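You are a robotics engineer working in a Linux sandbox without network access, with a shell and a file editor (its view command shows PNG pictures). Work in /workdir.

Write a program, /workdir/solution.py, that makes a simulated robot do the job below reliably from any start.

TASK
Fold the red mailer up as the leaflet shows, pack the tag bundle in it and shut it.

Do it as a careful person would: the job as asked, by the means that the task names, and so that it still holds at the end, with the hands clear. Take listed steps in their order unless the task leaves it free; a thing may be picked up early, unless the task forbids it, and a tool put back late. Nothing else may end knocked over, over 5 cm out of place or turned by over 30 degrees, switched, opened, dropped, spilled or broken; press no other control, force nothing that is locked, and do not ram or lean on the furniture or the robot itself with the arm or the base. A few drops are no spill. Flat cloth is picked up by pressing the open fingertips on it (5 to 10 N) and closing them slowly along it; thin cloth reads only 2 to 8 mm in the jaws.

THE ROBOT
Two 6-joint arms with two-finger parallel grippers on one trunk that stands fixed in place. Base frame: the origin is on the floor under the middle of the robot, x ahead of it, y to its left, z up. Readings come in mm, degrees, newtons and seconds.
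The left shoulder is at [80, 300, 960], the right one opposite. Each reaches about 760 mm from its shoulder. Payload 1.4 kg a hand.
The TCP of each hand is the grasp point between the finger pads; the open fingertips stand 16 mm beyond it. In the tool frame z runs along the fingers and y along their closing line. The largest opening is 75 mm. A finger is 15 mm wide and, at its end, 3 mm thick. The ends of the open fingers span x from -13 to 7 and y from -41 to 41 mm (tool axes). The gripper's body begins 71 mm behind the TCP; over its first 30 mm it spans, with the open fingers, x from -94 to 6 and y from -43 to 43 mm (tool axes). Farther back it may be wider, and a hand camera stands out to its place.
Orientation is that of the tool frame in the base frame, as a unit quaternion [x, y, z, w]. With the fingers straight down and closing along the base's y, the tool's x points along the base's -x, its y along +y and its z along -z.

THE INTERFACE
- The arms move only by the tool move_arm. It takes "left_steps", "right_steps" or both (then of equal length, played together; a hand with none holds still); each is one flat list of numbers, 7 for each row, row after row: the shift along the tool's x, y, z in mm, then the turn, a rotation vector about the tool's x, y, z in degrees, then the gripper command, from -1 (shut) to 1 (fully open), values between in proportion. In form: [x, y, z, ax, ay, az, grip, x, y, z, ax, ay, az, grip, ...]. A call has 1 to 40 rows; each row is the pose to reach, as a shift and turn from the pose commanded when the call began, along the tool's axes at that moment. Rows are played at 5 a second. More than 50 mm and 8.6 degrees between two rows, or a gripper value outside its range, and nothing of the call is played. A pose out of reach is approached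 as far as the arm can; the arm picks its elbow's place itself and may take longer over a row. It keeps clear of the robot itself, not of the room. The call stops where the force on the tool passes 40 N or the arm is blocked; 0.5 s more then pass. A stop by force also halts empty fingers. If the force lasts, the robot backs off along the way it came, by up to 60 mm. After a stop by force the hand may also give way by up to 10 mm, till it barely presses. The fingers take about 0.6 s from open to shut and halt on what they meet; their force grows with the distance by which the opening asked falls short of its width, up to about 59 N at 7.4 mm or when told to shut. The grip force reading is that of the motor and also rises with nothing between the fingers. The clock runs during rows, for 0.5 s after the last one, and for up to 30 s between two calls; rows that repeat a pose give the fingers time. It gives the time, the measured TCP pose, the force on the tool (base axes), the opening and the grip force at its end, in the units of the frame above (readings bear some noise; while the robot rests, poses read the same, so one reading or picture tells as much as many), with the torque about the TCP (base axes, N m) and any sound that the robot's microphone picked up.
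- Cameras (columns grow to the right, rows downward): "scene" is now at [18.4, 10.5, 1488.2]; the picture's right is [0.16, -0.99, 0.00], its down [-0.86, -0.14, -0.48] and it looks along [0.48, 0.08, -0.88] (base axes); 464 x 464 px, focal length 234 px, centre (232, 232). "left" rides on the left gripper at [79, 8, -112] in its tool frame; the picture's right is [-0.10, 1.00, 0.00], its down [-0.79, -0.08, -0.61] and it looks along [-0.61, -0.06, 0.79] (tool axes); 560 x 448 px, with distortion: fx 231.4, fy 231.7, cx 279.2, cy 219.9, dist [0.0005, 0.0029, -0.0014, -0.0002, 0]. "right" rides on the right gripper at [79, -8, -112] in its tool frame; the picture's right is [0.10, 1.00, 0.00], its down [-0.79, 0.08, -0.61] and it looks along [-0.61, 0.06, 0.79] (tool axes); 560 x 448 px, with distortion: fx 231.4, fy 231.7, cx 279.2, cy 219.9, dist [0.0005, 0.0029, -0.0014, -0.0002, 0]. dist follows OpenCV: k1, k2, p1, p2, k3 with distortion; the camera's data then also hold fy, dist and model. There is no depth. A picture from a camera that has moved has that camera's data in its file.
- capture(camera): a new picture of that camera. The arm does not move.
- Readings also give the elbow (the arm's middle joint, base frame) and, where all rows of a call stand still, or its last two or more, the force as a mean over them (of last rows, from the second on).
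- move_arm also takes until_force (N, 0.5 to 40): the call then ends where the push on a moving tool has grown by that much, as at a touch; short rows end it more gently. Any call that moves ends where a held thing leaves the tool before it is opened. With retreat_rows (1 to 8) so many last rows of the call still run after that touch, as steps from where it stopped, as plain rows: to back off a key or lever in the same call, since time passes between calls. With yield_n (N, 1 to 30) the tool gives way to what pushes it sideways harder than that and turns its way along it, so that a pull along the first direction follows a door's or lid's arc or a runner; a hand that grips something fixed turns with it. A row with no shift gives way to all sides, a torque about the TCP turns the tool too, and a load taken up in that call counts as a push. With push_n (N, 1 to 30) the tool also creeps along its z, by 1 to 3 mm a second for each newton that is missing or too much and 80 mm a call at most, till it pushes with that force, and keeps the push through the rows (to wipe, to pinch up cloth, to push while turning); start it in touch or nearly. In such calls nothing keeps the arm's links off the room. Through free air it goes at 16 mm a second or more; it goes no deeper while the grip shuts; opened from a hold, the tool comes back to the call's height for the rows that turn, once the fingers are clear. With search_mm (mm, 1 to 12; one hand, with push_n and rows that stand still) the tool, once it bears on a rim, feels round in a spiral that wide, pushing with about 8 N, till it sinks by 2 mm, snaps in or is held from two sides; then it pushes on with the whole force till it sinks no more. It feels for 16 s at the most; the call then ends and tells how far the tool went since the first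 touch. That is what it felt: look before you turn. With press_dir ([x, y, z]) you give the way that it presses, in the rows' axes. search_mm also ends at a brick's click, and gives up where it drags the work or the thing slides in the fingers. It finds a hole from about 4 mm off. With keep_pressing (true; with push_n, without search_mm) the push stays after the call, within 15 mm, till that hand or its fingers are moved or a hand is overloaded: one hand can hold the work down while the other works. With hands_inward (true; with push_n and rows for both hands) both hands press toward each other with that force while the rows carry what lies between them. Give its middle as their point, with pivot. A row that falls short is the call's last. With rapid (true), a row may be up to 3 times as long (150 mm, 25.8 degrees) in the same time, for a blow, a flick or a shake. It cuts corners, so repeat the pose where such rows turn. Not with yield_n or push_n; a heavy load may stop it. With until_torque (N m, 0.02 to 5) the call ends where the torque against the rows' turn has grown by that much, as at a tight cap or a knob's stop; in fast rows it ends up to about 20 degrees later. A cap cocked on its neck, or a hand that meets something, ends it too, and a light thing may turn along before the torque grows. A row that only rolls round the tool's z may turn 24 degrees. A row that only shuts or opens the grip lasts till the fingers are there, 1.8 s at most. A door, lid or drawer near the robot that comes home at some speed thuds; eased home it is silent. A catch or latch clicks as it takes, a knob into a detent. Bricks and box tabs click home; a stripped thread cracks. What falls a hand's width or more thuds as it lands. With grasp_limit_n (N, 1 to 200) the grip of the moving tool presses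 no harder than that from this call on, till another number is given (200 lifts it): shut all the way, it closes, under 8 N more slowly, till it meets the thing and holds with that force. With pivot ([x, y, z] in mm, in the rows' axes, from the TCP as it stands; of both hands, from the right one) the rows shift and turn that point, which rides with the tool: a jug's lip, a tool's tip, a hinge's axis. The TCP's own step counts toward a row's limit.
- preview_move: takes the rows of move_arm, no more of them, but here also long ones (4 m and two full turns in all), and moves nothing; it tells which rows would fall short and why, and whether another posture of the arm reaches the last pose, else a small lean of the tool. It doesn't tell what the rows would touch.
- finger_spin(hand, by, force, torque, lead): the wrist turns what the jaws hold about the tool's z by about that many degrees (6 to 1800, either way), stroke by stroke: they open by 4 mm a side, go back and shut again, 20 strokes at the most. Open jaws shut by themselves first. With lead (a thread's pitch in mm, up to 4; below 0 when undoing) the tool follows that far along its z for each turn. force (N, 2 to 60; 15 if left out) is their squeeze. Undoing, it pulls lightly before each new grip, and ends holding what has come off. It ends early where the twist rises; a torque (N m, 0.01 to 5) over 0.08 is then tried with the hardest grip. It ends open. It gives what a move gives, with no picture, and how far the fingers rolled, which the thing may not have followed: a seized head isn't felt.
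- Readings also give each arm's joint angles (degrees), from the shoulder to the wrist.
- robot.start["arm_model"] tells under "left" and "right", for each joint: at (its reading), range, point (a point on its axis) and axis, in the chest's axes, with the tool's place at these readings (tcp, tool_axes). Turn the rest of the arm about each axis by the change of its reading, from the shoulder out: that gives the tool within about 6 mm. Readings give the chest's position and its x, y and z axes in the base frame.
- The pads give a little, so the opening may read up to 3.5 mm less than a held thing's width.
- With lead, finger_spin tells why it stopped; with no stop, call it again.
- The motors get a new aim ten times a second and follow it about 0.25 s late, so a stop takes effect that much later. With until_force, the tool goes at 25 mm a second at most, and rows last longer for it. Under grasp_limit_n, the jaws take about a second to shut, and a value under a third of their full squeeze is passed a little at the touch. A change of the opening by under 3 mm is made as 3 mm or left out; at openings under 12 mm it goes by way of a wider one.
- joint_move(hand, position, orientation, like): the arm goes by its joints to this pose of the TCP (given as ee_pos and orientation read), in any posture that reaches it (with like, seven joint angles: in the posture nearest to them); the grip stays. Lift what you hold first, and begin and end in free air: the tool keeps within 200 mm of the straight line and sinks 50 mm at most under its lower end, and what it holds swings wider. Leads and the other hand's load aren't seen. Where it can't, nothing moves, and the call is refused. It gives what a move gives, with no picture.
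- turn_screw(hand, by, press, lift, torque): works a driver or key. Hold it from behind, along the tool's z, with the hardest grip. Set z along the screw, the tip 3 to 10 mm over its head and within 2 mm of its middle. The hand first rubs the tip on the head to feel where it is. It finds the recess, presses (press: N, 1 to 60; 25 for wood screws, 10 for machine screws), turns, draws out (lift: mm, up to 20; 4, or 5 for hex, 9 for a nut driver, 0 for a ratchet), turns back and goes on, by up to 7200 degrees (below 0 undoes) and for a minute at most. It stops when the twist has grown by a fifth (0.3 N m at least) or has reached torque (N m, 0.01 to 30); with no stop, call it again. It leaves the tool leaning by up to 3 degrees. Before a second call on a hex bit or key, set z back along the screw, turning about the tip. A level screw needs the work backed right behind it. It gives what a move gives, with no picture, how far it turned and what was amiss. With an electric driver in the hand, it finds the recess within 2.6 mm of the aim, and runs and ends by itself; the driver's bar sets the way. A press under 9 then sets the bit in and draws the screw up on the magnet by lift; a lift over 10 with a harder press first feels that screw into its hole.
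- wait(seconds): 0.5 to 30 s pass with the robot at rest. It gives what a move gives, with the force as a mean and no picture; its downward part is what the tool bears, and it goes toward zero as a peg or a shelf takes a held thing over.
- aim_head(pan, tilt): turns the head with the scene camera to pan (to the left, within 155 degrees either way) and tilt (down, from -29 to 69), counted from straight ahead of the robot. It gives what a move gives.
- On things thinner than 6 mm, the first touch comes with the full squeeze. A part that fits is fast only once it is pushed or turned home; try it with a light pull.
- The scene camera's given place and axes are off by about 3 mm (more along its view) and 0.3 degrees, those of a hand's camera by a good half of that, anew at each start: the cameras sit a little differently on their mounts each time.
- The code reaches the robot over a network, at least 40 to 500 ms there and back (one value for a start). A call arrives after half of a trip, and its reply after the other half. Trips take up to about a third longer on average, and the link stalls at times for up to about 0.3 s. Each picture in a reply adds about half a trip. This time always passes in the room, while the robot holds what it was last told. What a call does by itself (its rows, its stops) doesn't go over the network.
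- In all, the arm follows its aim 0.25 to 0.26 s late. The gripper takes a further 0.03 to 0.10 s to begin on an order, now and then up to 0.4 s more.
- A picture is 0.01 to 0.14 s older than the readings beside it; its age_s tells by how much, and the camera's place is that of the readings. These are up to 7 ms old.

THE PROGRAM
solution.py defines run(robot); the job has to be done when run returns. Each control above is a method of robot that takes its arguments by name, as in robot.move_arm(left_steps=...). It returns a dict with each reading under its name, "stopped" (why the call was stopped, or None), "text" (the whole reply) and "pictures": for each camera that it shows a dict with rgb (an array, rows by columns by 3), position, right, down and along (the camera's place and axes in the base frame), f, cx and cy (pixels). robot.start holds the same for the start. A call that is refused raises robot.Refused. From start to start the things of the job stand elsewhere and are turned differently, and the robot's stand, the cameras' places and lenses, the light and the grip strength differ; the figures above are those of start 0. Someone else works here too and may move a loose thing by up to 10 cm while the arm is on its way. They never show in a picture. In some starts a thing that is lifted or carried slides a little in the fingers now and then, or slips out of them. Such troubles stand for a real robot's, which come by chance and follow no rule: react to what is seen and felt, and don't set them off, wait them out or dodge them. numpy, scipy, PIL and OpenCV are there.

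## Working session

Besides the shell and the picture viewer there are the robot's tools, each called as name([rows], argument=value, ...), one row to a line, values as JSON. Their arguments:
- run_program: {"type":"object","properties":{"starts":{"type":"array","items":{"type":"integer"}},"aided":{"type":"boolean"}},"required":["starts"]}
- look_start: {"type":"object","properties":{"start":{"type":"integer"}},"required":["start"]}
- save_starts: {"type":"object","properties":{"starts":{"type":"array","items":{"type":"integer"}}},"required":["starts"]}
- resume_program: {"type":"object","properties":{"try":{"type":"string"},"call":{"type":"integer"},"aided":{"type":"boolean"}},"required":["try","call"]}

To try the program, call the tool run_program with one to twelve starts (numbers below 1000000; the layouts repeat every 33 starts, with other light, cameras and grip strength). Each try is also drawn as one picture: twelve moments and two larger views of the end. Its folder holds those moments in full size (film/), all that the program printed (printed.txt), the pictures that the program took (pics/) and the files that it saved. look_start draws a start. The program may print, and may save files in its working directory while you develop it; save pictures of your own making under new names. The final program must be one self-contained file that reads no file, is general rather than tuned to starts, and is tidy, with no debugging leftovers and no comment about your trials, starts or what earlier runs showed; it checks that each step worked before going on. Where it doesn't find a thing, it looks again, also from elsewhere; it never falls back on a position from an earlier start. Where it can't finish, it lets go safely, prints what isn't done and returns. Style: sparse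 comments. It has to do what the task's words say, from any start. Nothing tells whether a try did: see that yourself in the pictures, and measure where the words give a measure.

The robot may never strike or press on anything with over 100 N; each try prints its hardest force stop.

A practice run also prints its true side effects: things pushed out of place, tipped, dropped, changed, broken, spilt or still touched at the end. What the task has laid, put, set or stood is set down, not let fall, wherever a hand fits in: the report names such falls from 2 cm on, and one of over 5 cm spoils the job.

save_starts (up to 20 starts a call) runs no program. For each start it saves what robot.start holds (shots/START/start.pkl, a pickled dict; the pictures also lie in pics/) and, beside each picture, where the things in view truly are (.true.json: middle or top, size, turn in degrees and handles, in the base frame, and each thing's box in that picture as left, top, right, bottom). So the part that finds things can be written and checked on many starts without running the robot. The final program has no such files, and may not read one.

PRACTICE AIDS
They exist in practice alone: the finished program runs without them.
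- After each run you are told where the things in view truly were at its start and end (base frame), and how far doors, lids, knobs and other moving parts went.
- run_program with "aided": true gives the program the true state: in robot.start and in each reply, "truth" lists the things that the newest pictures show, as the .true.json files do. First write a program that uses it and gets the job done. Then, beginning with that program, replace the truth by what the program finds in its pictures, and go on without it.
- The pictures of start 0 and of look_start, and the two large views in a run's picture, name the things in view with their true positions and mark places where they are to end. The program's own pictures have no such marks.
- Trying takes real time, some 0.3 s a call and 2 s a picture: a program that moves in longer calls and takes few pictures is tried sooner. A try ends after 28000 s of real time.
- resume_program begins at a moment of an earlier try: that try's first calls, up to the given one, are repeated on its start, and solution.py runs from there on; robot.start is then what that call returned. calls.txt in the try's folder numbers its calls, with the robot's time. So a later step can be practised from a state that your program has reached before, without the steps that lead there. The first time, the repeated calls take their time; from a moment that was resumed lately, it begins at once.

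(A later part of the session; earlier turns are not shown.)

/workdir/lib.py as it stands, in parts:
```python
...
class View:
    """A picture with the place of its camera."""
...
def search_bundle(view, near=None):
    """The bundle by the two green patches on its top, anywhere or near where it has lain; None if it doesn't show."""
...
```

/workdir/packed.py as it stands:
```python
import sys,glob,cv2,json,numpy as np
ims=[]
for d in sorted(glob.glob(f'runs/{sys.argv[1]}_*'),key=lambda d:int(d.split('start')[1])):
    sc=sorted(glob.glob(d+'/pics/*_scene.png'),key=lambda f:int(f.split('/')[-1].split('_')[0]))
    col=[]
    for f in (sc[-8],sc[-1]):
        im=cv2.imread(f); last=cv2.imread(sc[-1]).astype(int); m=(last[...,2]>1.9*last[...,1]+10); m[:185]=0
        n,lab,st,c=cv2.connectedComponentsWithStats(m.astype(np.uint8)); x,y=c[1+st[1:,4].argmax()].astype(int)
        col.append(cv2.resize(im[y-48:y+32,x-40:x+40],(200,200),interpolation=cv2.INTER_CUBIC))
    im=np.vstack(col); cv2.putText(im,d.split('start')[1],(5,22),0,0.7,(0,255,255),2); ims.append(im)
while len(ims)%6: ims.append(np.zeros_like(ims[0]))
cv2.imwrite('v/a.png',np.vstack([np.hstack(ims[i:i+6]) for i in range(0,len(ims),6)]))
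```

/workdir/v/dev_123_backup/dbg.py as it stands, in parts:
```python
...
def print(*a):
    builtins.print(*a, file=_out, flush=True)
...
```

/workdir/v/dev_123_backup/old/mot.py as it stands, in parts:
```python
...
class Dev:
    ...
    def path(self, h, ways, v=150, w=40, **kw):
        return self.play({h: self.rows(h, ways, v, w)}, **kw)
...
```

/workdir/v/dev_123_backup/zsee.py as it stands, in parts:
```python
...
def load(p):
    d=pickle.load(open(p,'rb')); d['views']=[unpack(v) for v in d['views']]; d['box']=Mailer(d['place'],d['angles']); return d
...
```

```bash
cd /workdir; python3 packed.py 124; cp v/a.png v/b.png; ls runs/124_start2254/pics/*.png | xargs -n1 basename | sed 's/.png//' | head -34 | tr '\n' ' '; sed -n 20,60p runs/124_start2254/calls.txt | tr '\n' ';'
```

```text
000_left 000_right 000_scene 003_scene 004_scene 007_left 010_left 012_left 017_right 019_right 022_right 024_scene 025_scene 028_right 037_scene 038_scene 040_left 043_left 046_left 050_right 052_right 055_right 058_scene 059_scene 063_scene 064_left 065_right 070_scene 071_left 072_right 075_scene 076_left 077_right 082_scene 20 44.8 s capture;21 55.1 s move_arm;22 55.2 s capture;23 57.0 s move_arm;24 62.3 s move_arm;25 64.7 s move_arm;26 68.4 s move_arm;27 69.2 s move_arm;28 70.3 s aim_head;29 70.5 s capture;30 71.7 s capture;31 76.6 s move_arm;32 76.8 s capture;33 79.0 s move_arm;34 79.1 s capture;35 83.6 s move_arm;36 83.7 s capture;37 87.9 s move_arm;38 94.1 s move_arm;39 94.2 s capture;40 99.0 s move_arm;41 99.1 s capture;42 102.0 s move_arm;43 102.1 s capture;44 106.1 s move_arm;45 106.2 s capture;46 107.2 s capture;47 112.9 s move_arm;48 116.8 s move_arm;49 116.9 s capture;50 117.1 s capture;51 117.3 s capture;52 119.4 s move_arm;53 124.5 s move_arm;54 126.3 s move_arm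;55 126.4 s capture;56 126.6 s capture;57 126.8 s capture;58 129.5 s move_arm;59 130.7 s move_arm;60 130.8 s capture;
```

View /workdir/v/b.png

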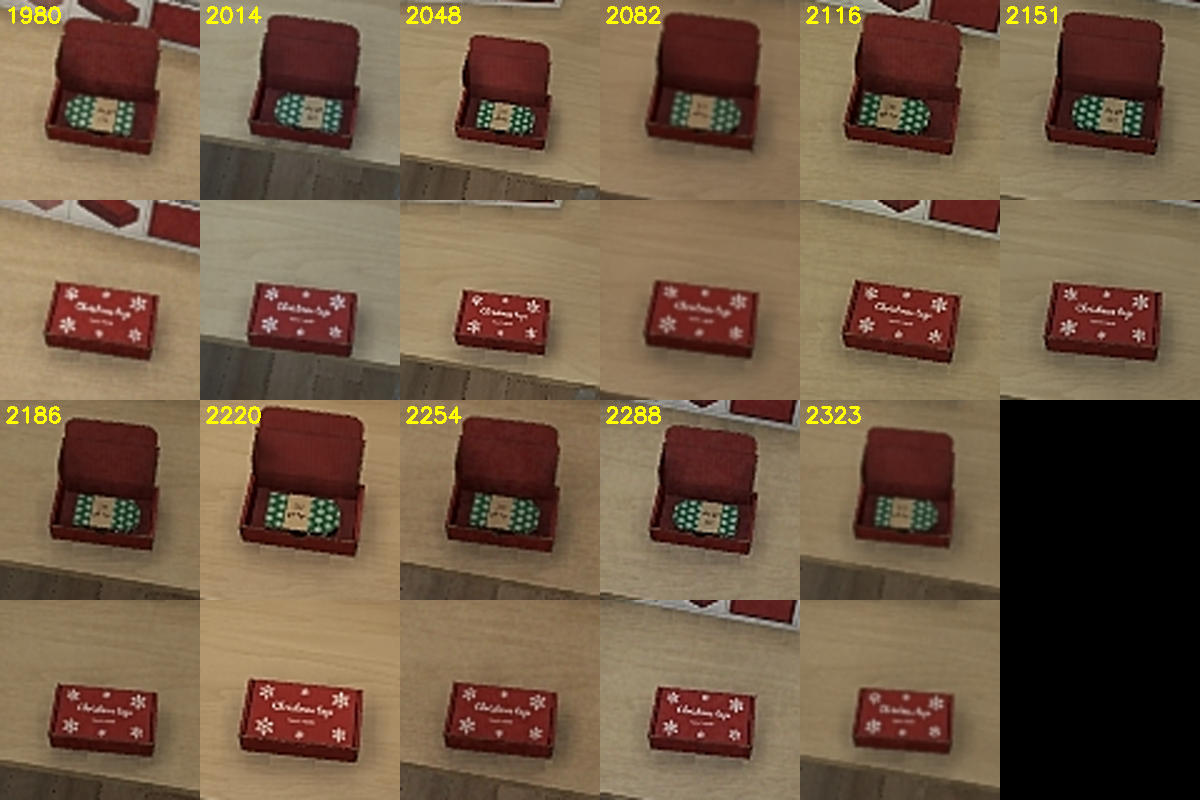

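```bash
cd /workdir && python3 sheet.py 124_start2254 025_scene 038_scene -c 2 -s 1.8 -r 120,90,360,290; sed -n 14,27p runs/124_start2254/calls.txt | tr '\n' ';'; python3 - <<'E'
import sys,json,cv2; sys.path.insert(0,'/workdir')
from lib import *
for n in ('025_scene','038_scene'):
    j=json.load(open(f'runs/124_start2254/pics/{n}.json')); j['rgb']=cv2.imread(f'runs/124_start2254/pics/{n}.png')[...,::-1]
    try: print(n,search_bundle(View(j)).place)
    except Exception as e: print(e,list(j))
E
```

```text
14 34.6 s move_arm;15 34.7 s capture;16 40.0 s move_arm;17 40.1 s capture;18 43.9 s move_arm;19 44.0 s capture;20 44.8 s capture;21 55.1 s move_arm;22 55.2 s capture;23 57.0 s move_arm;24 62.3 s move_arm;25 64.7 s move_arm;26 68.4 s move_arm;27 69.2 s move_arm;025_scene [ 552. -181.  150.]
038_scene [ 632. -188.  147.]
```

View /workdir/v/a.png

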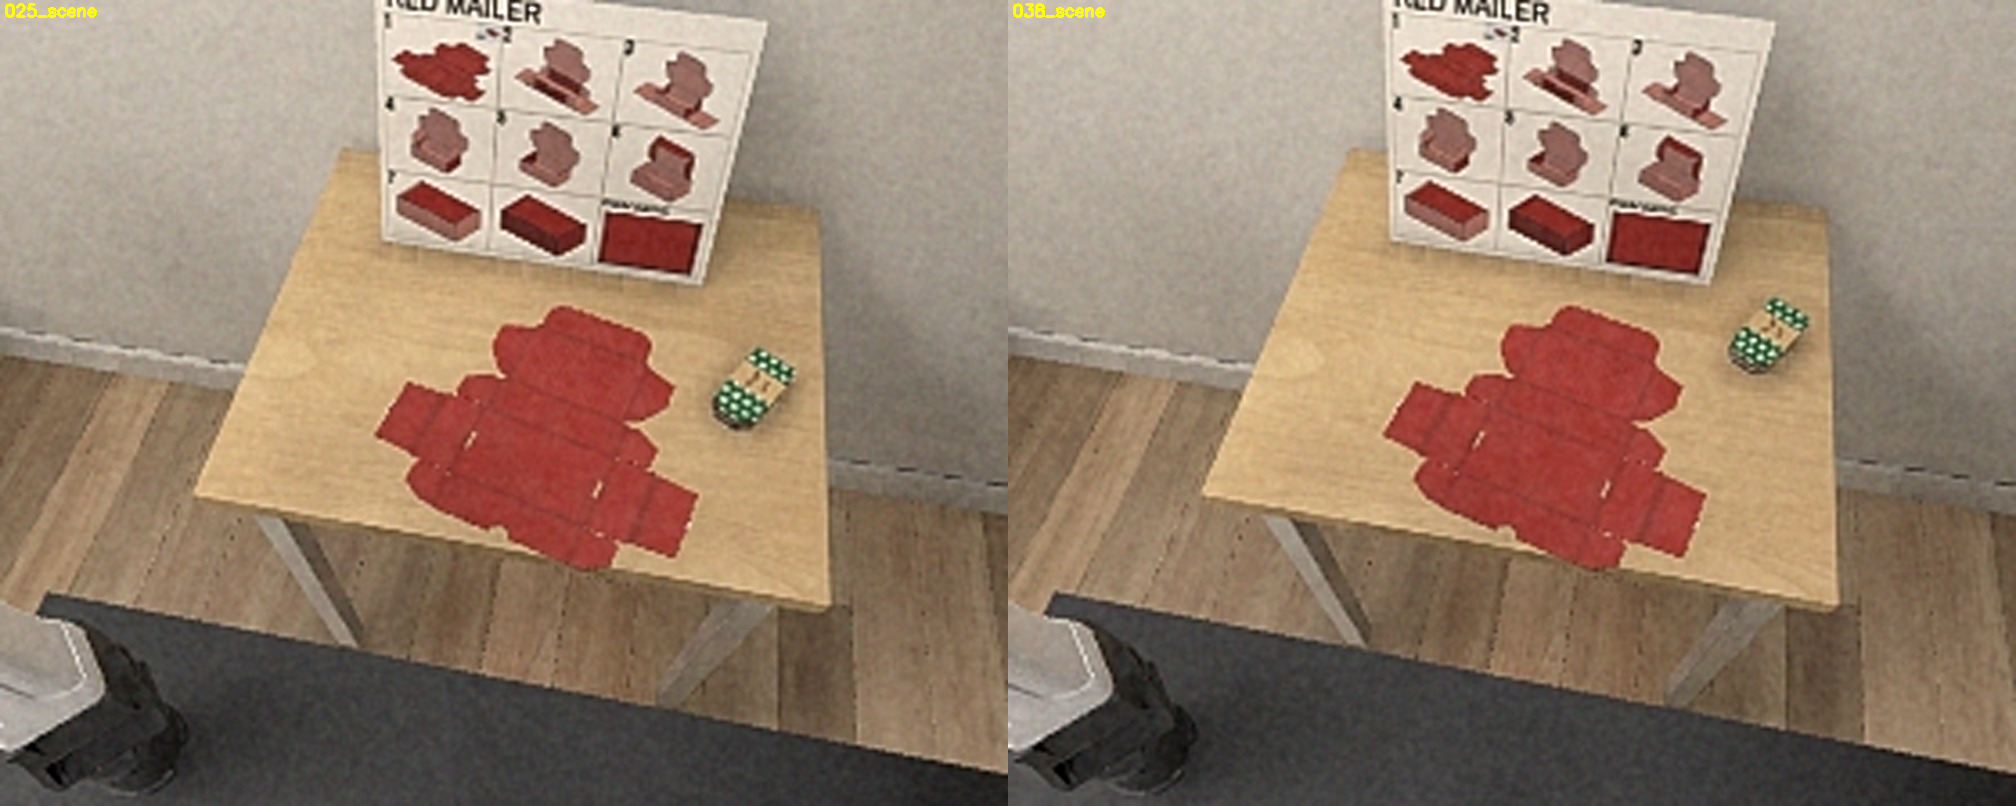

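```bash
cd /workdir; cmp solution.py v/final_123.py && echo same
```

```text
same
```

run_program(starts=[2357,2391,2425,2460,2497,2532,2566,2604,2638,2672])

```text
start 2357: the program ran to its end; ended at 785 s after 409 calls; force stops 0; side effects: none; picture: runs/125_start2357/film.png
truly, at the start (base frame, mm): red mailer middle [459.0, 168.0, 741.0], turned -108.0 degrees; tag bundle middle [534.0, -122.0, 751.0], turned 154.0 degrees; red mailer inside top [463.0, 167.0, 742.0], turned -108.0 degrees; red mailer front wall middle [393.0, 189.0, 741.0], turned to 0.0 degrees (shut 90.0, open 0.0); red mailer left front ear middle [424.0, 282.0, 741.0], turned to -0.0 degrees (shut 90.0, open 0.0); red mailer right front ear middle [365.0, 95.0, 741.0], turned to -0.0 degrees (shut 90.0, open 0.0); red mailer left outer wall middle [491.0, 268.0, 741.0], turned to -0.0 degrees (shut 90.0, open 0.0); red mailer left wall top middle [499.0, 293.0, 741.0], turned to -0.0 degrees (shut 90.0, open 0.0); red mailer right outer wall middle [428.0, 69.0, 741.0], turned to -0.0 degrees (shut 90.0, open 0.0); red mailer left inner wall middle [506.0, 316.0, 741.0], turned to 0.0 degrees (shut 90.0, open 0.0); red mailer right wall top middle [420.0, 44.0, 741.0], turned to -0.0 degrees (shut 90.0, open 0.0); red mailer back wall middle [526.0, 147.0, 741.0], turned to -0.0 degrees (shut 90.0, open 0.0); red mailer left back ear middle [553.0, 241.0, 741.0], turned to 0.0 degrees (shut 90.0, open 0.0); red mailer right inner wall middle [412.0, 20.0, 741.0], turned to 0.0 degrees (shut 90.0, open 0.0); red mailer right back ear middle [494.0, 55.0, 741.0], turned to 0.0 degrees (shut 90.0, open 0.0); red mailer lid middle [591.0, 127.0, 741.0],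 turned to -0.0 degrees (shut 90.0, open 0.0)
truly, at the end (base frame, mm): red mailer inside top [409.0, 82.0, 742.0], turned -87.0 degrees; red mailer left wall top middle [401.0, 161.0, 788.0], turned to 93.2 degrees (shut 90.0, open 0.0); red mailer left outer wall middle [401.0, 163.0, 765.0], turned to 89.4 degrees (shut 90.0, open 0.0); red mailer left lid wing middle [401.0, 155.0, 769.0], turned to 88.7 degrees (shut 90.0, open 0.0); red mailer left inner wall middle [401.0, 158.0, 765.0], turned to 86.0 degrees (shut 90.0, open 0.0)
truly, parts that move: red mailer front wall turns from 90 (shut) to 0 (open) degrees: 0 at the start, 0 to 89.5 on the way, 89.2 at the end; red mailer left front ear turns from 90 (shut) to 0 (open) degrees: -0 at the start, -1 to 97.6 on the way, 89.4 at the end; red mailer right front ear turns from 90 (shut) to 0 (open) degrees: -0 at the start, -1 to 92.3 on the way, 90.1 at the end; red mailer left outer wall turns from 90 (shut) to 0 (open) degrees: -0 at the start, -0.1 to 90.6 on the way, 89.4 at the end; red mailer left wall top turns from 90 (shut) to 0 (open) degrees: -0 at the start, -0 to 103.2 on the way, 93.2 at the end; red mailer right outer wall turns from 90 (shut) to 0 (open) degrees: -0 at the start, -7 to 90.6 on the way, 89.4 at the end; red mailer left inner wall turns from 90 (shut) to 0 (open) degrees: 0 at the start, 0 to 110.1 on the way, 86 at the end; red mailer right wall top turns from 90 (shut) to 0 (open) degrees: -0 at the start, -0 to 96.4 on the way, 94 at the end
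The mailer is packed and shut.

start 2391: the program ran to its end; ended at 774 s after 391 calls; force stops 0; side effects: none; picture: runs/125_start2391/film.png
truly, at the start (base frame, mm): red mailer middle [483.0, 110.0, 741.0], turned 21.0 degrees; tag bundle middle [452.0, -50.0, 751.0], turned -160.0 degrees; red mailer inside top [481.0, 114.0, 742.0], turned 21.0 degrees; red mailer left lid wing middle [350.0, 210.0, 741.0], turned to 0.0 degrees (shut 90.0, open 0.0); red mailer left back ear middle [367.0, 139.0, 741.0], turned to 0.0 degrees (shut 90.0, open 0.0); red mailer lid middle [434.0, 240.0, 741.0], turned to -0.0 degrees (shut 90.0, open 0.0); red mailer back wall middle [458.0, 176.0, 741.0], turned to -0.0 degrees (shut 90.0, open 0.0); red mailer left outer wall middle [385.0, 74.0, 741.0], turned to -0.0 degrees (shut 90.0, open 0.0); red mailer left wall top middle [361.0, 65.0, 741.0], turned to -0.0 degrees (shut 90.0, open 0.0); red mailer left inner wall middle [337.0, 56.0, 741.0], turned to -0.0 degrees (shut 90.0, open 0.0); red mailer tuck flap middle [412.0, 301.0, 741.0], turned to -0.0 degrees (shut 90.0, open 0.0); red mailer left front ear middle [415.0, 13.0, 741.0], turned to -0.0 degrees (shut 90.0, open 0.0); red mailer right lid wing middle [518.0, 272.0, 741.0], turned to 0.0 degrees (shut 90.0, open 0.0); red mailer right back ear middle [551.0, 208.0, 741.0], turned to 0.0 degrees (shut 90.0, open 0.0); red mailer front wall middle [507.0, 46.0, 741.0], turned to 0.0 degrees (shut 90.0, open 0.0); red mailer right outer wall middle [581.0, 147.0, 741.0], turned to -0.0 degrees (shut 90.0, open 0.0)
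truly, at the end (base frame, mm): red mailer inside top [408.0, 78.0, 742.0], turned -88.0 degrees; red mailer left wall top middle [402.0, 157.0, 788.0], turned to 92.4 degrees (shut 90.0, open 0.0); red mailer left outer wall middle [402.0, 159.0, 765.0], turned to 89.4 degrees (shut 90.0, open 0.0); red mailer left inner wall middle [402.0, 154.0, 765.0], turned to 86.7 degrees (shut 90.0, open 0.0); red mailer left lid wing middle [402.0, 151.0, 769.0], turned to 89.2 degrees (shut 90.0, open 0.0)
truly, parts that move: red mailer left lid wing turns from 90 (shut) to 0 (open) degrees: 0 at the start, 0 to 154.1 on the way, 89.2 at the end; red mailer left back ear turns from 90 (shut) to 0 (open) degrees: 0 at the start, -3.8 to 95.8 on the way, 89.4 at the end; red mailer lid turns from 90 (shut) to 0 (open) degrees: -0 at the start, -44.6 to 91.4 on the way, 91.4 at the end; red mailer back wall turns from 90 (shut) to 0 (open) degrees: -0 at the start, -0 to 140.1 on the way, 91.2 at the end; red mailer left outer wall turns from 90 (shut) to 0 (open) degrees: -0 at the start, -0.1 to 90.6 on the way, 89.4 at the end; red mailer left wall top turns from 90 (shut) to 0 (open) degrees: -0 at the start, -0 to 103.2 on the way, 92.4 at the end; red mailer left inner wall turns from 90 (shut) to 0 (open) degrees: -0 at the start, -0 to 113.6 on the way, 86.7 at the end; red mailer tuck flap turns from 90 (shut) to 0 (open) degrees: -0 at the start, -0 to 129.5 on the way, 88 at the end
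The mailer is packed and shut.

start 2425: the program ran to its end; ended at 730 s after 365 calls; force stops 0; side effects: none; picture: runs/125_start2425/film.png
truly, at the start (base frame, mm): red mailer middle [486.0, 150.0, 741.0], turned 4.0 degrees; tag bundle middle [503.0, -116.0, 751.0], turned 162.0 degrees; red mailer inside top [486.0, 154.0, 742.0], turned 4.0 degrees; red mailer left wall top middle [356.0, 142.0, 741.0], turned to -0.0 degrees (shut 90.0, open 0.0); red mailer left back ear middle [384.0, 211.0, 741.0], turned to 0.0 degrees (shut 90.0, open 0.0); red mailer left inner wall middle [331.0, 140.0, 741.0], turned to 0.0 degrees (shut 90.0, open 0.0); red mailer left outer wall middle [382.0, 143.0, 741.0], turned to -0.0 degrees (shut 90.0, open 0.0); red mailer left lid wing middle [388.0, 284.0, 741.0], turned to 0.0 degrees (shut 90.0, open 0.0); red mailer left front ear middle [393.0, 76.0, 741.0], turned to -0.0 degrees (shut 90.0, open 0.0); red mailer back wall middle [482.0, 220.0, 741.0], turned to -0.0 degrees (shut 90.0, open 0.0); red mailer lid middle [477.0, 288.0, 741.0], turned to -0.0 degrees (shut 90.0, open 0.0); red mailer front wall middle [491.0, 81.0, 741.0], turned to 0.0 degrees (shut 90.0, open 0.0); red mailer tuck flap middle [473.0, 353.0, 741.0], turned to -0.0 degrees (shut 90.0, open 0.0); red mailer right back ear middle [580.0, 224.0, 741.0], turned to 0.0 degrees (shut 90.0, open 0.0); red mailer right outer wall middle [591.0, 157.0, 741.0], turned to -0.0 degrees (shut 90.0, open 0.0); red mailer right lid wing middle [566.0, 295.0, 741.0], turned to 0.0 degrees (shut 90.0, open 0.0)
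truly, at the end (base frame, mm): red mailer inside top [407.0, 76.0, 742.0], turned -86.0 degrees; red mailer left wall top middle [398.0, 155.0, 788.0], turned to 92.4 degrees (shut 90.0, open 0.0); red mailer left outer wall middle [398.0, 157.0, 765.0], turned to 89.4 degrees (shut 90.0, open 0.0); red mailer left inner wall middle [398.0, 152.0, 765.0], turned to 86.7 degrees (shut 90.0, open 0.0); red mailer left lid wing middle [397.0, 149.0, 769.0], turned to 90.0 degrees (shut 90.0, open 0.0)
truly, parts that move: red mailer left wall top turns from 90 (shut) to 0 (open) degrees: -0 at the start, -0 to 103.4 on the way, 92.4 at the end; red mailer left back ear turns from 90 (shut) to 0 (open) degrees: 0 at the start, -3.4 to 90.1 on the way, 89.4 at the end; red mailer left inner wall turns from 90 (shut) to 0 (open) degrees: 0 at the start, 0 to 111.2 on the way, 86.7 at the end; red mailer left outer wall turns from 90 (shut) to 0 (open) degrees: -0 at the start, -0 to 90.5 on the way, 89.4 at the end; red mailer left lid wing turns from 90 (shut) to 0 (open) degrees: 0 at the start, 0 to 158.2 on the way, 90 at the end; red mailer left front ear turns from 90 (shut) to 0 (open) degrees: -0 at the start, -1.2 to 92.5 on the way, 89.4 at the end; red mailer back wall turns from 90 (shut) to 0 (open) degrees: -0 at the start, -0.1 to 139.8 on the way, 91.4 at the end; red mailer lid turns from 90 (shut) to 0 (open) degrees: -0 at the start, -44.1 to 91.3 on the way, 91.3 at the end
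The mailer is packed and shut.

start 2460: the program ran to its end; ended at 755 s after 415 calls; force stops 0; side effects: none; picture: runs/125_start2460/film.png
truly, at the start (base frame, mm): red mailer middle [477.0, 133.0, 741.0], turned -86.0 degrees; tag bundle middle [647.0, -98.0, 751.0], turned 128.0 degrees; red mailer inside top [481.0, 133.0, 742.0], turned -86.0 degrees; red mailer left front ear middle [403.0, 226.0, 741.0], turned to -0.0 degrees (shut 90.0, open 0.0); red mailer front wall middle [409.0, 128.0, 741.0], turned to 0.0 degrees (shut 90.0, open 0.0); red mailer left outer wall middle [471.0, 237.0, 741.0], turned to -0.0 degrees (shut 90.0, open 0.0); red mailer left wall top middle [469.0, 263.0, 741.0], turned to -0.0 degrees (shut 90.0, open 0.0); red mailer left inner wall middle [467.0, 288.0, 741.0], turned to 0.0 degrees (shut 90.0, open 0.0); red mailer left back ear middle [539.0, 235.0, 741.0], turned to 0.0 degrees (shut 90.0, open 0.0); red mailer right front ear middle [416.0, 31.0, 741.0], turned to -0.0 degrees (shut 90.0, open 0.0); red mailer back wall middle [547.0, 137.0, 741.0], turned to -0.0 degrees (shut 90.0, open 0.0); red mailer right outer wall middle [484.0, 28.0, 741.0], turned to -0.0 degrees (shut 90.0, open 0.0); red mailer left lid wing middle [611.0, 231.0, 741.0], turned to 0.0 degrees (shut 90.0, open 0.0); red mailer right wall top middle [486.0, 3.0, 741.0], turned to -0.0 degrees (shut 90.0, open 0.0); red mailer right back ear middle [552.0, 40.0, 741.0], turned to 0.0 degrees (shut 90.0, open 0.0); red mailer lid middle [615.0, 142.0, 741.0], turned to -0.0 degrees (shut 90.0, open 0.0)
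truly, at the end (base frame, mm): red mailer inside top [422.0, 77.0, 742.0], turned -86.0 degrees; red mailer left wall top middle [413.0, 155.0, 788.0], turned to 93.0 degrees (shut 90.0, open 0.0); red mailer left outer wall middle [413.0, 158.0, 765.0], turned to 89.4 degrees (shut 90.0, open 0.0); red mailer left lid wing middle [412.0, 150.0, 769.0], turned to 88.7 degrees (shut 90.0, open 0.0); red mailer left inner wall middle [413.0, 153.0, 765.0], turned to 86.1 degrees (shut 90.0, open 0.0)
truly, parts that move: red mailer left front ear turns from 90 (shut) to 0 (open) degrees: -0 at the start, -1.2 to 97 on the way, 89.4 at the end; red mailer front wall turns from 90 (shut) to 0 (open) degrees: 0 at the start, 0 to 90 on the way, 89.1 at the end; red mailer left outer wall turns from 90 (shut) to 0 (open) degrees: -0 at the start, -0.1 to 90.6 on the way, 89.4 at the end; red mailer left wall top turns from 90 (shut) to 0 (open) degrees: -0 at the start, -0 to 103.1 on the way, 93 at the end; red mailer left inner wall turns from 90 (shut) to 0 (open) degrees: 0 at the start, 0 to 110.6 on the way, 86.1 at the end; red mailer left back ear turns from 90 (shut) to 0 (open) degrees: 0 at the start, -2.6 to 94.3 on the way, 89.4 at the end; red mailer right front ear turns from 90 (shut) to 0 (open) degrees: -0 at the start, -1.2 to 90.1 on the way, 89.4 at the end; red mailer back wall turns from 90 (shut) to 0 (open) degrees: -0 at the start, -0.1 to 139.3 on the way, 91.5 at the end
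The mailer is packed and shut.

start 2497: the program ran to its end; ended at 856 s after 416 calls; force stops 0; side effects: none; picture: runs/125_start2497/film.png
truly, at the start (base frame, mm): red mailer middle [501.0, 202.0, 741.0], turned -86.0 degrees; tag bundle middle [656.0, 15.0, 751.0], turned -73.0 degrees; red mailer inside top [505.0, 202.0, 742.0], turned -86.0 degrees; red mailer left front ear middle [427.0, 295.0, 741.0], turned to -0.0 degrees (shut 90.0, open 0.0); red mailer front wall middle [432.0, 198.0, 741.0], turned to 0.0 degrees (shut 90.0, open 0.0); red mailer left outer wall middle [495.0, 306.0, 741.0], turned to -0.0 degrees (shut 90.0, open 0.0); red mailer left wall top middle [493.0, 332.0, 741.0], turned to -0.0 degrees (shut 90.0, open 0.0); red mailer left inner wall middle [491.0, 357.0, 741.0], turned to 0.0 degrees (shut 90.0, open 0.0); red mailer right front ear middle [440.0, 100.0, 741.0], turned to -0.0 degrees (shut 90.0, open 0.0); red mailer left back ear middle [563.0, 304.0, 741.0], turned to 0.0 degrees (shut 90.0, open 0.0); red mailer back wall middle [571.0, 207.0, 741.0], turned to -0.0 degrees (shut 90.0, open 0.0); red mailer right outer wall middle [508.0, 98.0, 741.0], turned to -0.0 degrees (shut 90.0, open 0.0); red mailer right wall top middle [510.0, 72.0, 741.0], turned to -0.0 degrees (shut 90.0, open 0.0); red mailer left lid wing middle [635.0, 300.0, 741.0], turned to 0.0 degrees (shut 90.0, open 0.0); red mailer right inner wall middle [511.0, 47.0, 741.0], turned to 0.0 degrees (shut 90.0, open 0.0); red mailer right back ear middle [575.0, 109.0, 741.0], turned to 0.0 degrees (shut 90.0, open 0.0)
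truly, at the end (base frame, mm): red mailer inside top [424.0, 100.0, 742.0], turned -87.0 degrees; red mailer left wall top middle [416.0, 179.0, 788.0], turned to 93.1 degrees (shut 90.0, open 0.0); red mailer left outer wall middle [416.0, 181.0, 765.0], turned to 89.4 degrees (shut 90.0, open 0.0); red mailer left inner wall middle [416.0, 176.0, 765.0], turned to 86.0 degrees (shut 90.0, open 0.0); red mailer left lid wing middle [416.0, 173.0, 769.0], turned to 89.8 degrees (shut 90.0, open 0.0)
truly, parts that move: red mailer left front ear turns from 90 (shut) to 0 (open) degrees: -0 at the start, -1.2 to 97.2 on the way, 89.4 at the end; red mailer front wall turns from 90 (shut) to 0 (open) degrees: 0 at the start, 0 to 89.5 on the way, 89.3 at the end; red mailer left outer wall turns from 90 (shut) to 0 (open) degrees: -0 at the start, -0.1 to 90.6 on the way, 89.4 at the end; red mailer left wall top turns from 90 (shut) to 0 (open) degrees: -0 at the start, -0 to 102.7 on the way, 93.1 at the end; red mailer left inner wall turns from 90 (shut) to 0 (open) degrees: 0 at the start, 0 to 113.9 on the way, 86 at the end; red mailer right front ear turns from 90 (shut) to 0 (open) degrees: -0 at the start, -1.2 to 90.3 on the way, 90 at the end; red mailer left back ear turns from 90 (shut) to 0 (open) degrees: 0 at the start, -1.6 to 91.5 on the way, 89.4 at the end; red mailer back wall turns from 90 (shut) to 0 (open) degrees: -0 at the start, -0.1 to 138.6 on the way, 91.1 at the end
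The mailer is packed and shut.

start 2532: the program ran to its end; ended at 722 s after 407 calls; force stops 0; side effects: none; picture: runs/125_start2532/film.png
truly, at the start (base frame, mm): red mailer middle [335.0, 23.0, 741.0], turned -57.0 degrees; tag bundle middle [492.0, -140.0, 751.0], turned -151.0 degrees; red mailer inside top [339.0, 25.0, 742.0], turned -57.0 degrees; red mailer left back ear middle [338.0, 142.0, 741.0], turned to 0.0 degrees (shut 90.0, open 0.0); red mailer left outer wall middle [278.0, 110.0, 741.0], turned to -0.0 degrees (shut 90.0, open 0.0); red mailer left wall top middle [263.0, 131.0, 741.0], turned to -0.0 degrees (shut 90.0, open 0.0); red mailer left inner wall middle [250.0, 152.0, 741.0], turned to -0.0 degrees (shut 90.0, open 0.0); red mailer back wall middle [393.0, 61.0, 741.0], turned to -0.0 degrees (shut 90.0, open 0.0); red mailer left front ear middle [225.0, 67.0, 741.0], turned to -0.0 degrees (shut 90.0, open 0.0); red mailer left lid wing middle [402.0, 174.0, 741.0], turned to 0.0 degrees (shut 90.0, open 0.0); red mailer lid middle [450.0, 99.0, 741.0], turned to -0.0 degrees (shut 90.0, open 0.0); red mailer front wall middle [278.0, -15.0, 741.0], turned to 0.0 degrees (shut 90.0, open 0.0); red mailer right back ear middle [446.0, -22.0, 741.0], turned to 0.0 degrees (shut 90.0, open 0.0); red mailer tuck flap middle [505.0, 135.0, 741.0], turned to -0.0 degrees (shut 90.0, open 0.0); red mailer right outer wall middle [393.0, -64.0, 741.0], turned to -0.0 degrees (shut 90.0, open 0.0); red mailer right lid wing middle [501.0, 25.0, 741.0], turned to 0.0 degrees (shut 90.0, open 0.0)
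truly, at the end (base frame, mm): red mailer middle [384.0, 185.0, 741.0], turned -110.0 degrees; tag bundle middle [556.0, -227.0, 751.0], turned 179.0 degrees; red mailer inside top [388.0, 184.0, 742.0], turned -110.0 degrees; red mailer left front ear middle [370.0, 273.0, 770.0], turned to 91.1 degrees (shut 90.0, open 0.0); red mailer left inner wall middle [438.0, 331.0, 742.0], turned to 0.4 degrees (shut 90.0, open 0.0); red mailer left wall top middle [430.0, 307.0, 741.0], turned to 0.6 degrees (shut 90.0, open 0.0); red mailer left outer wall middle [421.0, 283.0, 741.0], turned to 0.1 degrees (shut 90.0, open 0.0); red mailer front wall middle [328.0, 206.0, 759.0], turned to 52.8 degrees (shut 90.0, open 0.0); red mailer left back ear middle [455.0, 246.0, 770.0], turned to 79.5 degrees (shut 90.0, open 0.0); red mailer left lid wing middle [504.0, 236.0, 820.0], turned to -4.8 degrees (shut 90.0, open 0.0); red mailer right front ear middle [316.0, 127.0, 770.0], turned to 89.3 degrees (shut 90.0, open 0.0); red mailer tuck flap middle [490.0, 145.0, 881.0], turned to 8.3 degrees (shut 90.0, open 0.0); red mailer lid middle [471.0, 153.0, 819.0], turned to 18.7 degrees (shut 90.0, open 0.0); red mailer back wall middle [441.0, 164.0, 759.0], turned to 50.1 degrees (shut 90.0, open 0.0)
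truly, parts that move: red mailer left back ear turns from 90 (shut) to 0 (open) degrees: 0 at the start, -2 to 118.3 on the way, 79.5 at the end; red mailer left outer wall turns from 90 (shut) to 0 (open) degrees: -0 at the start, -0.1 to 6.7 on the way, 0.1 at the end; red mailer left wall top turns from 90 (shut) to 0 (open) degrees: -0 at the start, -0 to 0.6 on the way, 0.6 at the end; red mailer left inner wall turns from 90 (shut) to 0 (open) degrees: -0 at the start, -0 to 0.4 on the way, 0.4 at the end; red mailer back wall turns from 90 (shut) to 0 (open) degrees: -0 at the start, -0 to 138.8 on the way, 50.1 at the end; red mailer left front ear turns from 90 (shut) to 0 (open) degrees: -0 at the start, -1.2 to 154.5 on the way, 91.1 at the end; red mailer left lid wing turns from 90 (shut) to 0 (open) degrees: 0 at the start, -8.7 to 0.1 on the way, -4.8 at the end; red mailer lid turns from 90 (shut) to 0 (open) degrees: -0 at the start, -42.8 to 45.3 on the way, 18.7 at the end
Trouble: the front wall doesn't lift
Trouble: no room for the hands
Trouble: the arm stopped: out of reach
Trouble: the mailer doesn't show as expected
Trouble: the mailer has been moved
Trouble: the mailer has been moved
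Not done: right side wall, left side wall, packing the tag bundle, right wing, left wing, shutting the lid

start 2566: the program ran to its end; ended at 944 s after 464 calls; force stops 0; side effects: none; picture: runs/125_start2566/film.png
truly, at the start (base frame, mm): red mailer middle [528.0, 80.0, 741.0], turned 56.0 degrees; tag bundle middle [631.0, -77.0, 751.0], turned -162.0 degrees; red mailer inside top [524.0, 82.0, 742.0], turned 56.0 degrees; red mailer tuck flap middle [360.0, 194.0, 741.0], turned to -0.0 degrees (shut 90.0, open 0.0); red mailer right lid wing middle [463.0, 232.0, 741.0], turned to 0.0 degrees (shut 90.0, open 0.0); red mailer lid middle [413.0, 157.0, 741.0], turned to -0.0 degrees (shut 90.0, open 0.0)
truly, at the end (base frame, mm): red mailer inside top [400.0, 75.0, 742.0], turned -90.0 degrees; red mailer left wall top middle [396.0, 154.0, 788.0], turned to 92.5 degrees (shut 90.0, open 0.0); red mailer left outer wall middle [396.0, 156.0, 765.0], turned to 89.4 degrees (shut 90.0, open 0.0); red mailer left inner wall middle [396.0, 151.0, 765.0], turned to 86.6 degrees (shut 90.0, open 0.0); red mailer left lid wing middle [395.0, 148.0, 769.0], turned to 89.5 degrees (shut 90.0, open 0.0)
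truly, parts that move: red mailer tuck flap turns from 90 (shut) to 0 (open) degrees: -0 at the start, -0 to 128 on the way, 87.9 at the end; red mailer right lid wing turns from 90 (shut) to 0 (open) degrees: 0 at the start, -0.1 to 159.3 on the way, 90.4 at the end; red mailer lid turns from 90 (shut) to 0 (open) degrees: -0 at the start, -44.3 to 91.5 on the way, 91.5 at the end; red mailer back wall turns from 90 (shut) to 0 (open) degrees: -0 at the start, -0.2 to 140.3 on the way, 91.1 at the end; red mailer left back ear turns from 90 (shut) to 0 (open) degrees: 0 at the start, -3.7 to 93 on the way, 89.4 at the end; red mailer left lid wing turns from 90 (shut) to 0 (open) degrees: 0 at the start, 0 to 159.2 on the way, 89.5 at the end; red mailer left outer wall turns from 90 (shut) to 0 (open) degrees: -0 at the start, -0.1 to 90.6 on the way, 89.4 at the end; red mailer left wall top turns from 90 (shut) to 0 (open) degrees: -0 at the start, -0 to 103 on the way, 92.5 at the end
Trouble: the tag bundle doesn't move
The mailer is packed and shut.

start 2604: the program ran to its end; ended at 772 s after 429 calls; force stops 0; side effects: none; picture: runs/125_start2604/film.png
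truly, at the start (base frame, mm): red mailer middle [498.0, 155.0, 741.0], turned -83.0 degrees; tag bundle middle [572.0, -93.0, 751.0], turned 93.0 degrees; red mailer inside top [502.0, 155.0, 742.0], turned -83.0 degrees; red mailer left front ear middle [420.0, 244.0, 741.0], turned to -0.0 degrees (shut 90.0, open 0.0); red mailer front wall middle [430.0, 147.0, 741.0], turned to -0.0 degrees (shut 90.0, open 0.0); red mailer left outer wall middle [487.0, 259.0, 741.0], turned to -0.0 degrees (shut 90.0, open 0.0); red mailer left wall top middle [484.0, 284.0, 741.0], turned to 0.0 degrees (shut 90.0, open 0.0); red mailer left inner wall middle [481.0, 309.0, 741.0], turned to 0.0 degrees (shut 90.0, open 0.0); red mailer right front ear middle [442.0, 50.0, 741.0], turned to -0.0 degrees (shut 90.0, open 0.0); red mailer left back ear middle [555.0, 260.0, 741.0], turned to 0.0 degrees (shut 90.0, open 0.0); red mailer back wall middle [568.0, 163.0, 741.0], turned to -0.0 degrees (shut 90.0, open 0.0); red mailer right outer wall middle [510.0, 51.0, 741.0], turned to -0.0 degrees (shut 90.0, open 0.0); red mailer right wall top middle [513.0, 25.0, 741.0], turned to -0.0 degrees (shut 90.0, open 0.0); red mailer left lid wing middle [627.0, 259.0, 741.0], turned to 0.0 degrees (shut 90.0, open 0.0); red mailer right inner wall middle [516.0, 0.0, 741.0], turned to 0.0 degrees (shut 90.0, open 0.0); red mailer right back ear middle [577.0, 65.0, 741.0], turned to 0.0 degrees (shut 90.0, open 0.0)
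truly, at the end (base frame, mm): red mailer left wall top middle [463.0, 159.0, 788.0], turned to 92.7 degrees (shut 90.0, open 0.0); red mailer left outer wall middle [463.0, 162.0, 765.0], turned to 89.4 degrees (shut 90.0, open 0.0)
truly, parts that move: red mailer left front ear turns from 90 (shut) to 0 (open) degrees: -0 at the start, -0.9 to 100.9 on the way, 89.4 at the end; red mailer front wall turns from 90 (shut) to 0 (open) degrees: -0 at the start, -0 to 90.4 on the way, 89.2 at the end; red mailer left outer wall turns from 90 (shut) to 0 (open) degrees: -0 at the start, -0.1 to 90.6 on the way, 89.4 at the end; red mailer left wall top turns from 90 (shut) to 0 (open) degrees: 0 at the start, -0.4 to 102.9 on the way, 92.7 at the end; red mailer left inner wall turns from 90 (shut) to 0 (open) degrees: 0 at the start, -0.1 to 111.8 on the way, 86.5 at the end; red mailer right front ear turns from 90 (shut) to 0 (open) degrees: -0 at the start, -0.9 to 91.7 on the way, 90.2 at the end; red mailer left back ear turns from 90 (shut) to 0 (open) degrees: 0 at the start, -4.5 to 99.9 on the way, 89.4 at the end; red mailer back wall turns from 90 (shut) to 0 (open) degrees: -0 at the start, -0.2 to 140.3 on the way, 91.4 at the end
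The mailer is packed and shut.

start 2638: the program ran to its end; ended at 830 s after 375 calls; force stops 0; side effects: none; picture: runs/125_start2638/film.png
truly, at the start (base frame, mm): red mailer middle [425.0, 91.0, 741.0], turned -78.0 degrees; tag bundle middle [543.0, -61.0, 751.0], turned 91.0 degrees; red mailer inside top [429.0, 92.0, 742.0], turned -78.0 degrees; red mailer left front ear middle [339.0, 173.0, 741.0], turned to -0.0 degrees (shut 90.0, open 0.0); red mailer left inner wall middle [393.0, 243.0, 741.0], turned to 0.0 degrees (shut 90.0, open 0.0); red mailer left wall top middle [398.0, 218.0, 741.0], turned to -0.0 degrees (shut 90.0, open 0.0); red mailer left outer wall middle [403.0, 193.0, 741.0], turned to -0.0 degrees (shut 90.0, open 0.0); red mailer left back ear middle [471.0, 201.0, 741.0], turned to 0.0 degrees (shut 90.0, open 0.0); red mailer front wall middle [358.0, 77.0, 741.0], turned to 0.0 degrees (shut 90.0, open 0.0); red mailer back wall middle [493.0, 106.0, 741.0], turned to -0.0 degrees (shut 90.0, open 0.0); red mailer left lid wing middle [543.0, 207.0, 741.0], turned to 0.0 degrees (shut 90.0, open 0.0); red mailer right front ear middle [379.0, -19.0, 741.0], turned to -0.0 degrees (shut 90.0, open 0.0); red mailer lid middle [560.0, 120.0, 741.0], turned to -0.0 degrees (shut 90.0, open 0.0); red mailer right outer wall middle [447.0, -11.0, 741.0], turned to -0.0 degrees (shut 90.0, open 0.0); red mailer right back ear middle [512.0, 9.0, 741.0], turned to 0.0 degrees (shut 90.0, open 0.0); red mailer right wall top middle [452.0, -36.0, 741.0], turned to -0.0 degrees (shut 90.0, open 0.0)
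truly, at the end (base frame, mm): red mailer inside top [407.0, 76.0, 742.0], turned -87.0 degrees; red mailer left wall top middle [398.0, 154.0, 788.0], turned to 92.2 degrees (shut 90.0, open 0.0); red mailer left outer wall middle [398.0, 156.0, 765.0], turned to 89.4 degrees (shut 90.0, open 0.0); red mailer left inner wall middle [399.0, 151.0, 765.0], turned to 86.9 degrees (shut 90.0, open 0.0); red mailer left lid wing middle [398.0, 148.0, 769.0], turned to 89.6 degrees (shut 90.0, open 0.0)
truly, parts that move: red mailer left front ear turns from 90 (shut) to 0 (open) degrees: -0 at the start, -1.2 to 94.2 on the way, 89.4 at the end; red mailer left inner wall turns from 90 (shut) to 0 (open) degrees: 0 at the start, 0 to 112.2 on the way, 86.9 at the end; red mailer left wall top turns from 90 (shut) to 0 (open) degrees: -0 at the start, -0 to 103 on the way, 92.2 at the end; red mailer left outer wall turns from 90 (shut) to 0 (open) degrees: -0 at the start, -0.1 to 90.6 on the way, 89.4 at the end; red mailer left back ear turns from 90 (shut) to 0 (open) degrees: 0 at the start, -3.3 to 91.9 on the way, 89.4 at the end; red mailer front wall turns from 90 (shut) to 0 (open) degrees: 0 at the start, 0 to 90.5 on the way, 89.3 at the end; red mailer back wall turns from 90 (shut) to 0 (open) degrees: -0 at the start, -0 to 139.8 on the way, 91.2 at the end; red mailer left lid wing turns from 90 (shut) to 0 (open) degrees: 0 at the start, 0 to 158.7 on the way, 89.6 at the end
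The mailer is packed and shut.

start 2672: the program ran to its end; ended at 741 s after 389 calls; force stops 0; side effects: none; picture: runs/125_start2672/film.png
truly, at the start (base frame, mm): red mailer middle [454.0, 115.0, 741.0], turned 7.0 degrees; tag bundle middle [408.0, -133.0, 751.0], turned -107.0 degrees; red mailer inside top [453.0, 119.0, 742.0], turned 7.0 degrees; red mailer left back ear middle [348.0, 170.0, 741.0], turned to 0.0 degrees (shut 90.0, open 0.0); red mailer left inner wall middle [300.0, 96.0, 741.0], turned to 0.0 degrees (shut 90.0, open 0.0); red mailer left wall top middle [325.0, 99.0, 741.0], turned to -0.0 degrees (shut 90.0, open 0.0); red mailer left outer wall middle [350.0, 102.0, 741.0], turned to -0.0 degrees (shut 90.0, open 0.0); red mailer left lid wing middle [348.0, 242.0, 741.0], turned to 0.0 degrees (shut 90.0, open 0.0); red mailer left front ear middle [365.0, 36.0, 741.0], turned to -0.0 degrees (shut 90.0, open 0.0); red mailer back wall middle [445.0, 184.0, 741.0], turned to -0.0 degrees (shut 90.0, open 0.0); red mailer lid middle [437.0, 252.0, 741.0], turned to -0.0 degrees (shut 90.0, open 0.0); red mailer front wall middle [463.0, 46.0, 741.0], turned to 0.0 degrees (shut 90.0, open 0.0); red mailer tuck flap middle [429.0, 316.0, 741.0], turned to -0.0 degrees (shut 90.0, open 0.0); red mailer right back ear middle [543.0, 194.0, 741.0], turned to 0.0 degrees (shut 90.0, open 0.0); red mailer right lid wing middle [525.0, 264.0, 741.0], turned to 0.0 degrees (shut 90.0, open 0.0); red mailer right outer wall middle [558.0, 128.0, 741.0], turned to -0.0 degrees (shut 90.0, open 0.0)
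truly, at the end (base frame, mm): red mailer inside top [400.0, 75.0, 742.0], turned -84.0 degrees; red mailer left wall top middle [388.0, 154.0, 788.0], turned to 92.4 degrees (shut 90.0, open 0.0); red mailer left outer wall middle [388.0, 156.0, 765.0], turned to 89.4 degrees (shut 90.0, open 0.0); red mailer left inner wall middle [388.0, 151.0, 765.0], turned to 86.7 degrees (shut 90.0, open 0.0); red mailer left lid wing middle [388.0, 147.0, 769.0], turned to 89.8 degrees (shut 90.0, open 0.0)
truly, parts that move: red mailer left back ear turns from 90 (shut) to 0 (open) degrees: 0 at the start, -5.4 to 92 on the way, 89.4 at the end; red mailer left inner wall turns from 90 (shut) to 0 (open) degrees: 0 at the start, 0 to 111.9 on the way, 86.7 at the end; red mailer left wall top turns from 90 (shut) to 0 (open) degrees: -0 at the start, -0 to 102.9 on the way, 92.4 at the end; red mailer left outer wall turns from 90 (shut) to 0 (open) degrees: -0 at the start, -0 to 90.6 on the way, 89.4 at the end; red mailer left lid wing turns from 90 (shut) to 0 (open) degrees: 0 at the start, 0 to 158.9 on the way, 89.8 at the end; red mailer left front ear turns from 90 (shut) to 0 (open) degrees: -0 at the start, -1.3 to 95 on the way, 89.4 at the end; red mailer back wall turns from 90 (shut) to 0 (open) degrees: -0 at the start, -0.1 to 141.5 on the way, 91.4 at the end; red mailer lid turns from 90 (shut) to 0 (open) degrees: -0 at the start, -45.5 to 91.2 on the way, 91.2 at the end
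The mailer is packed and shut.
```

```bash
cd /workdir; cmp solution.py v/final_123.py && echo same; ls runs/125_start2532/pics/*_scene.png | xargs -n1 basename | sed 's/_scene.png//' | tr '\n' ' '; grep -n joint_move runs/125_start2532/calls.txt | tr '\n' ';'
```

```text
same
000 003 004 025 026 039 040 044 051 056 063 069 097 098 100 104 116 120 126 134 137 140 150 152 156 163 171 173 177 180 183 193 194 196 200 203 206 209 218 220 224 230 241 243 247 253 260 266 268 272 278 285 291 293 297 300 303 306 310 313 319 326 356 369 371 378 380 384 387 416 423 425 429 431 435 336:336 587.9 s joint_move;338:338 591.0 s joint_move;
```

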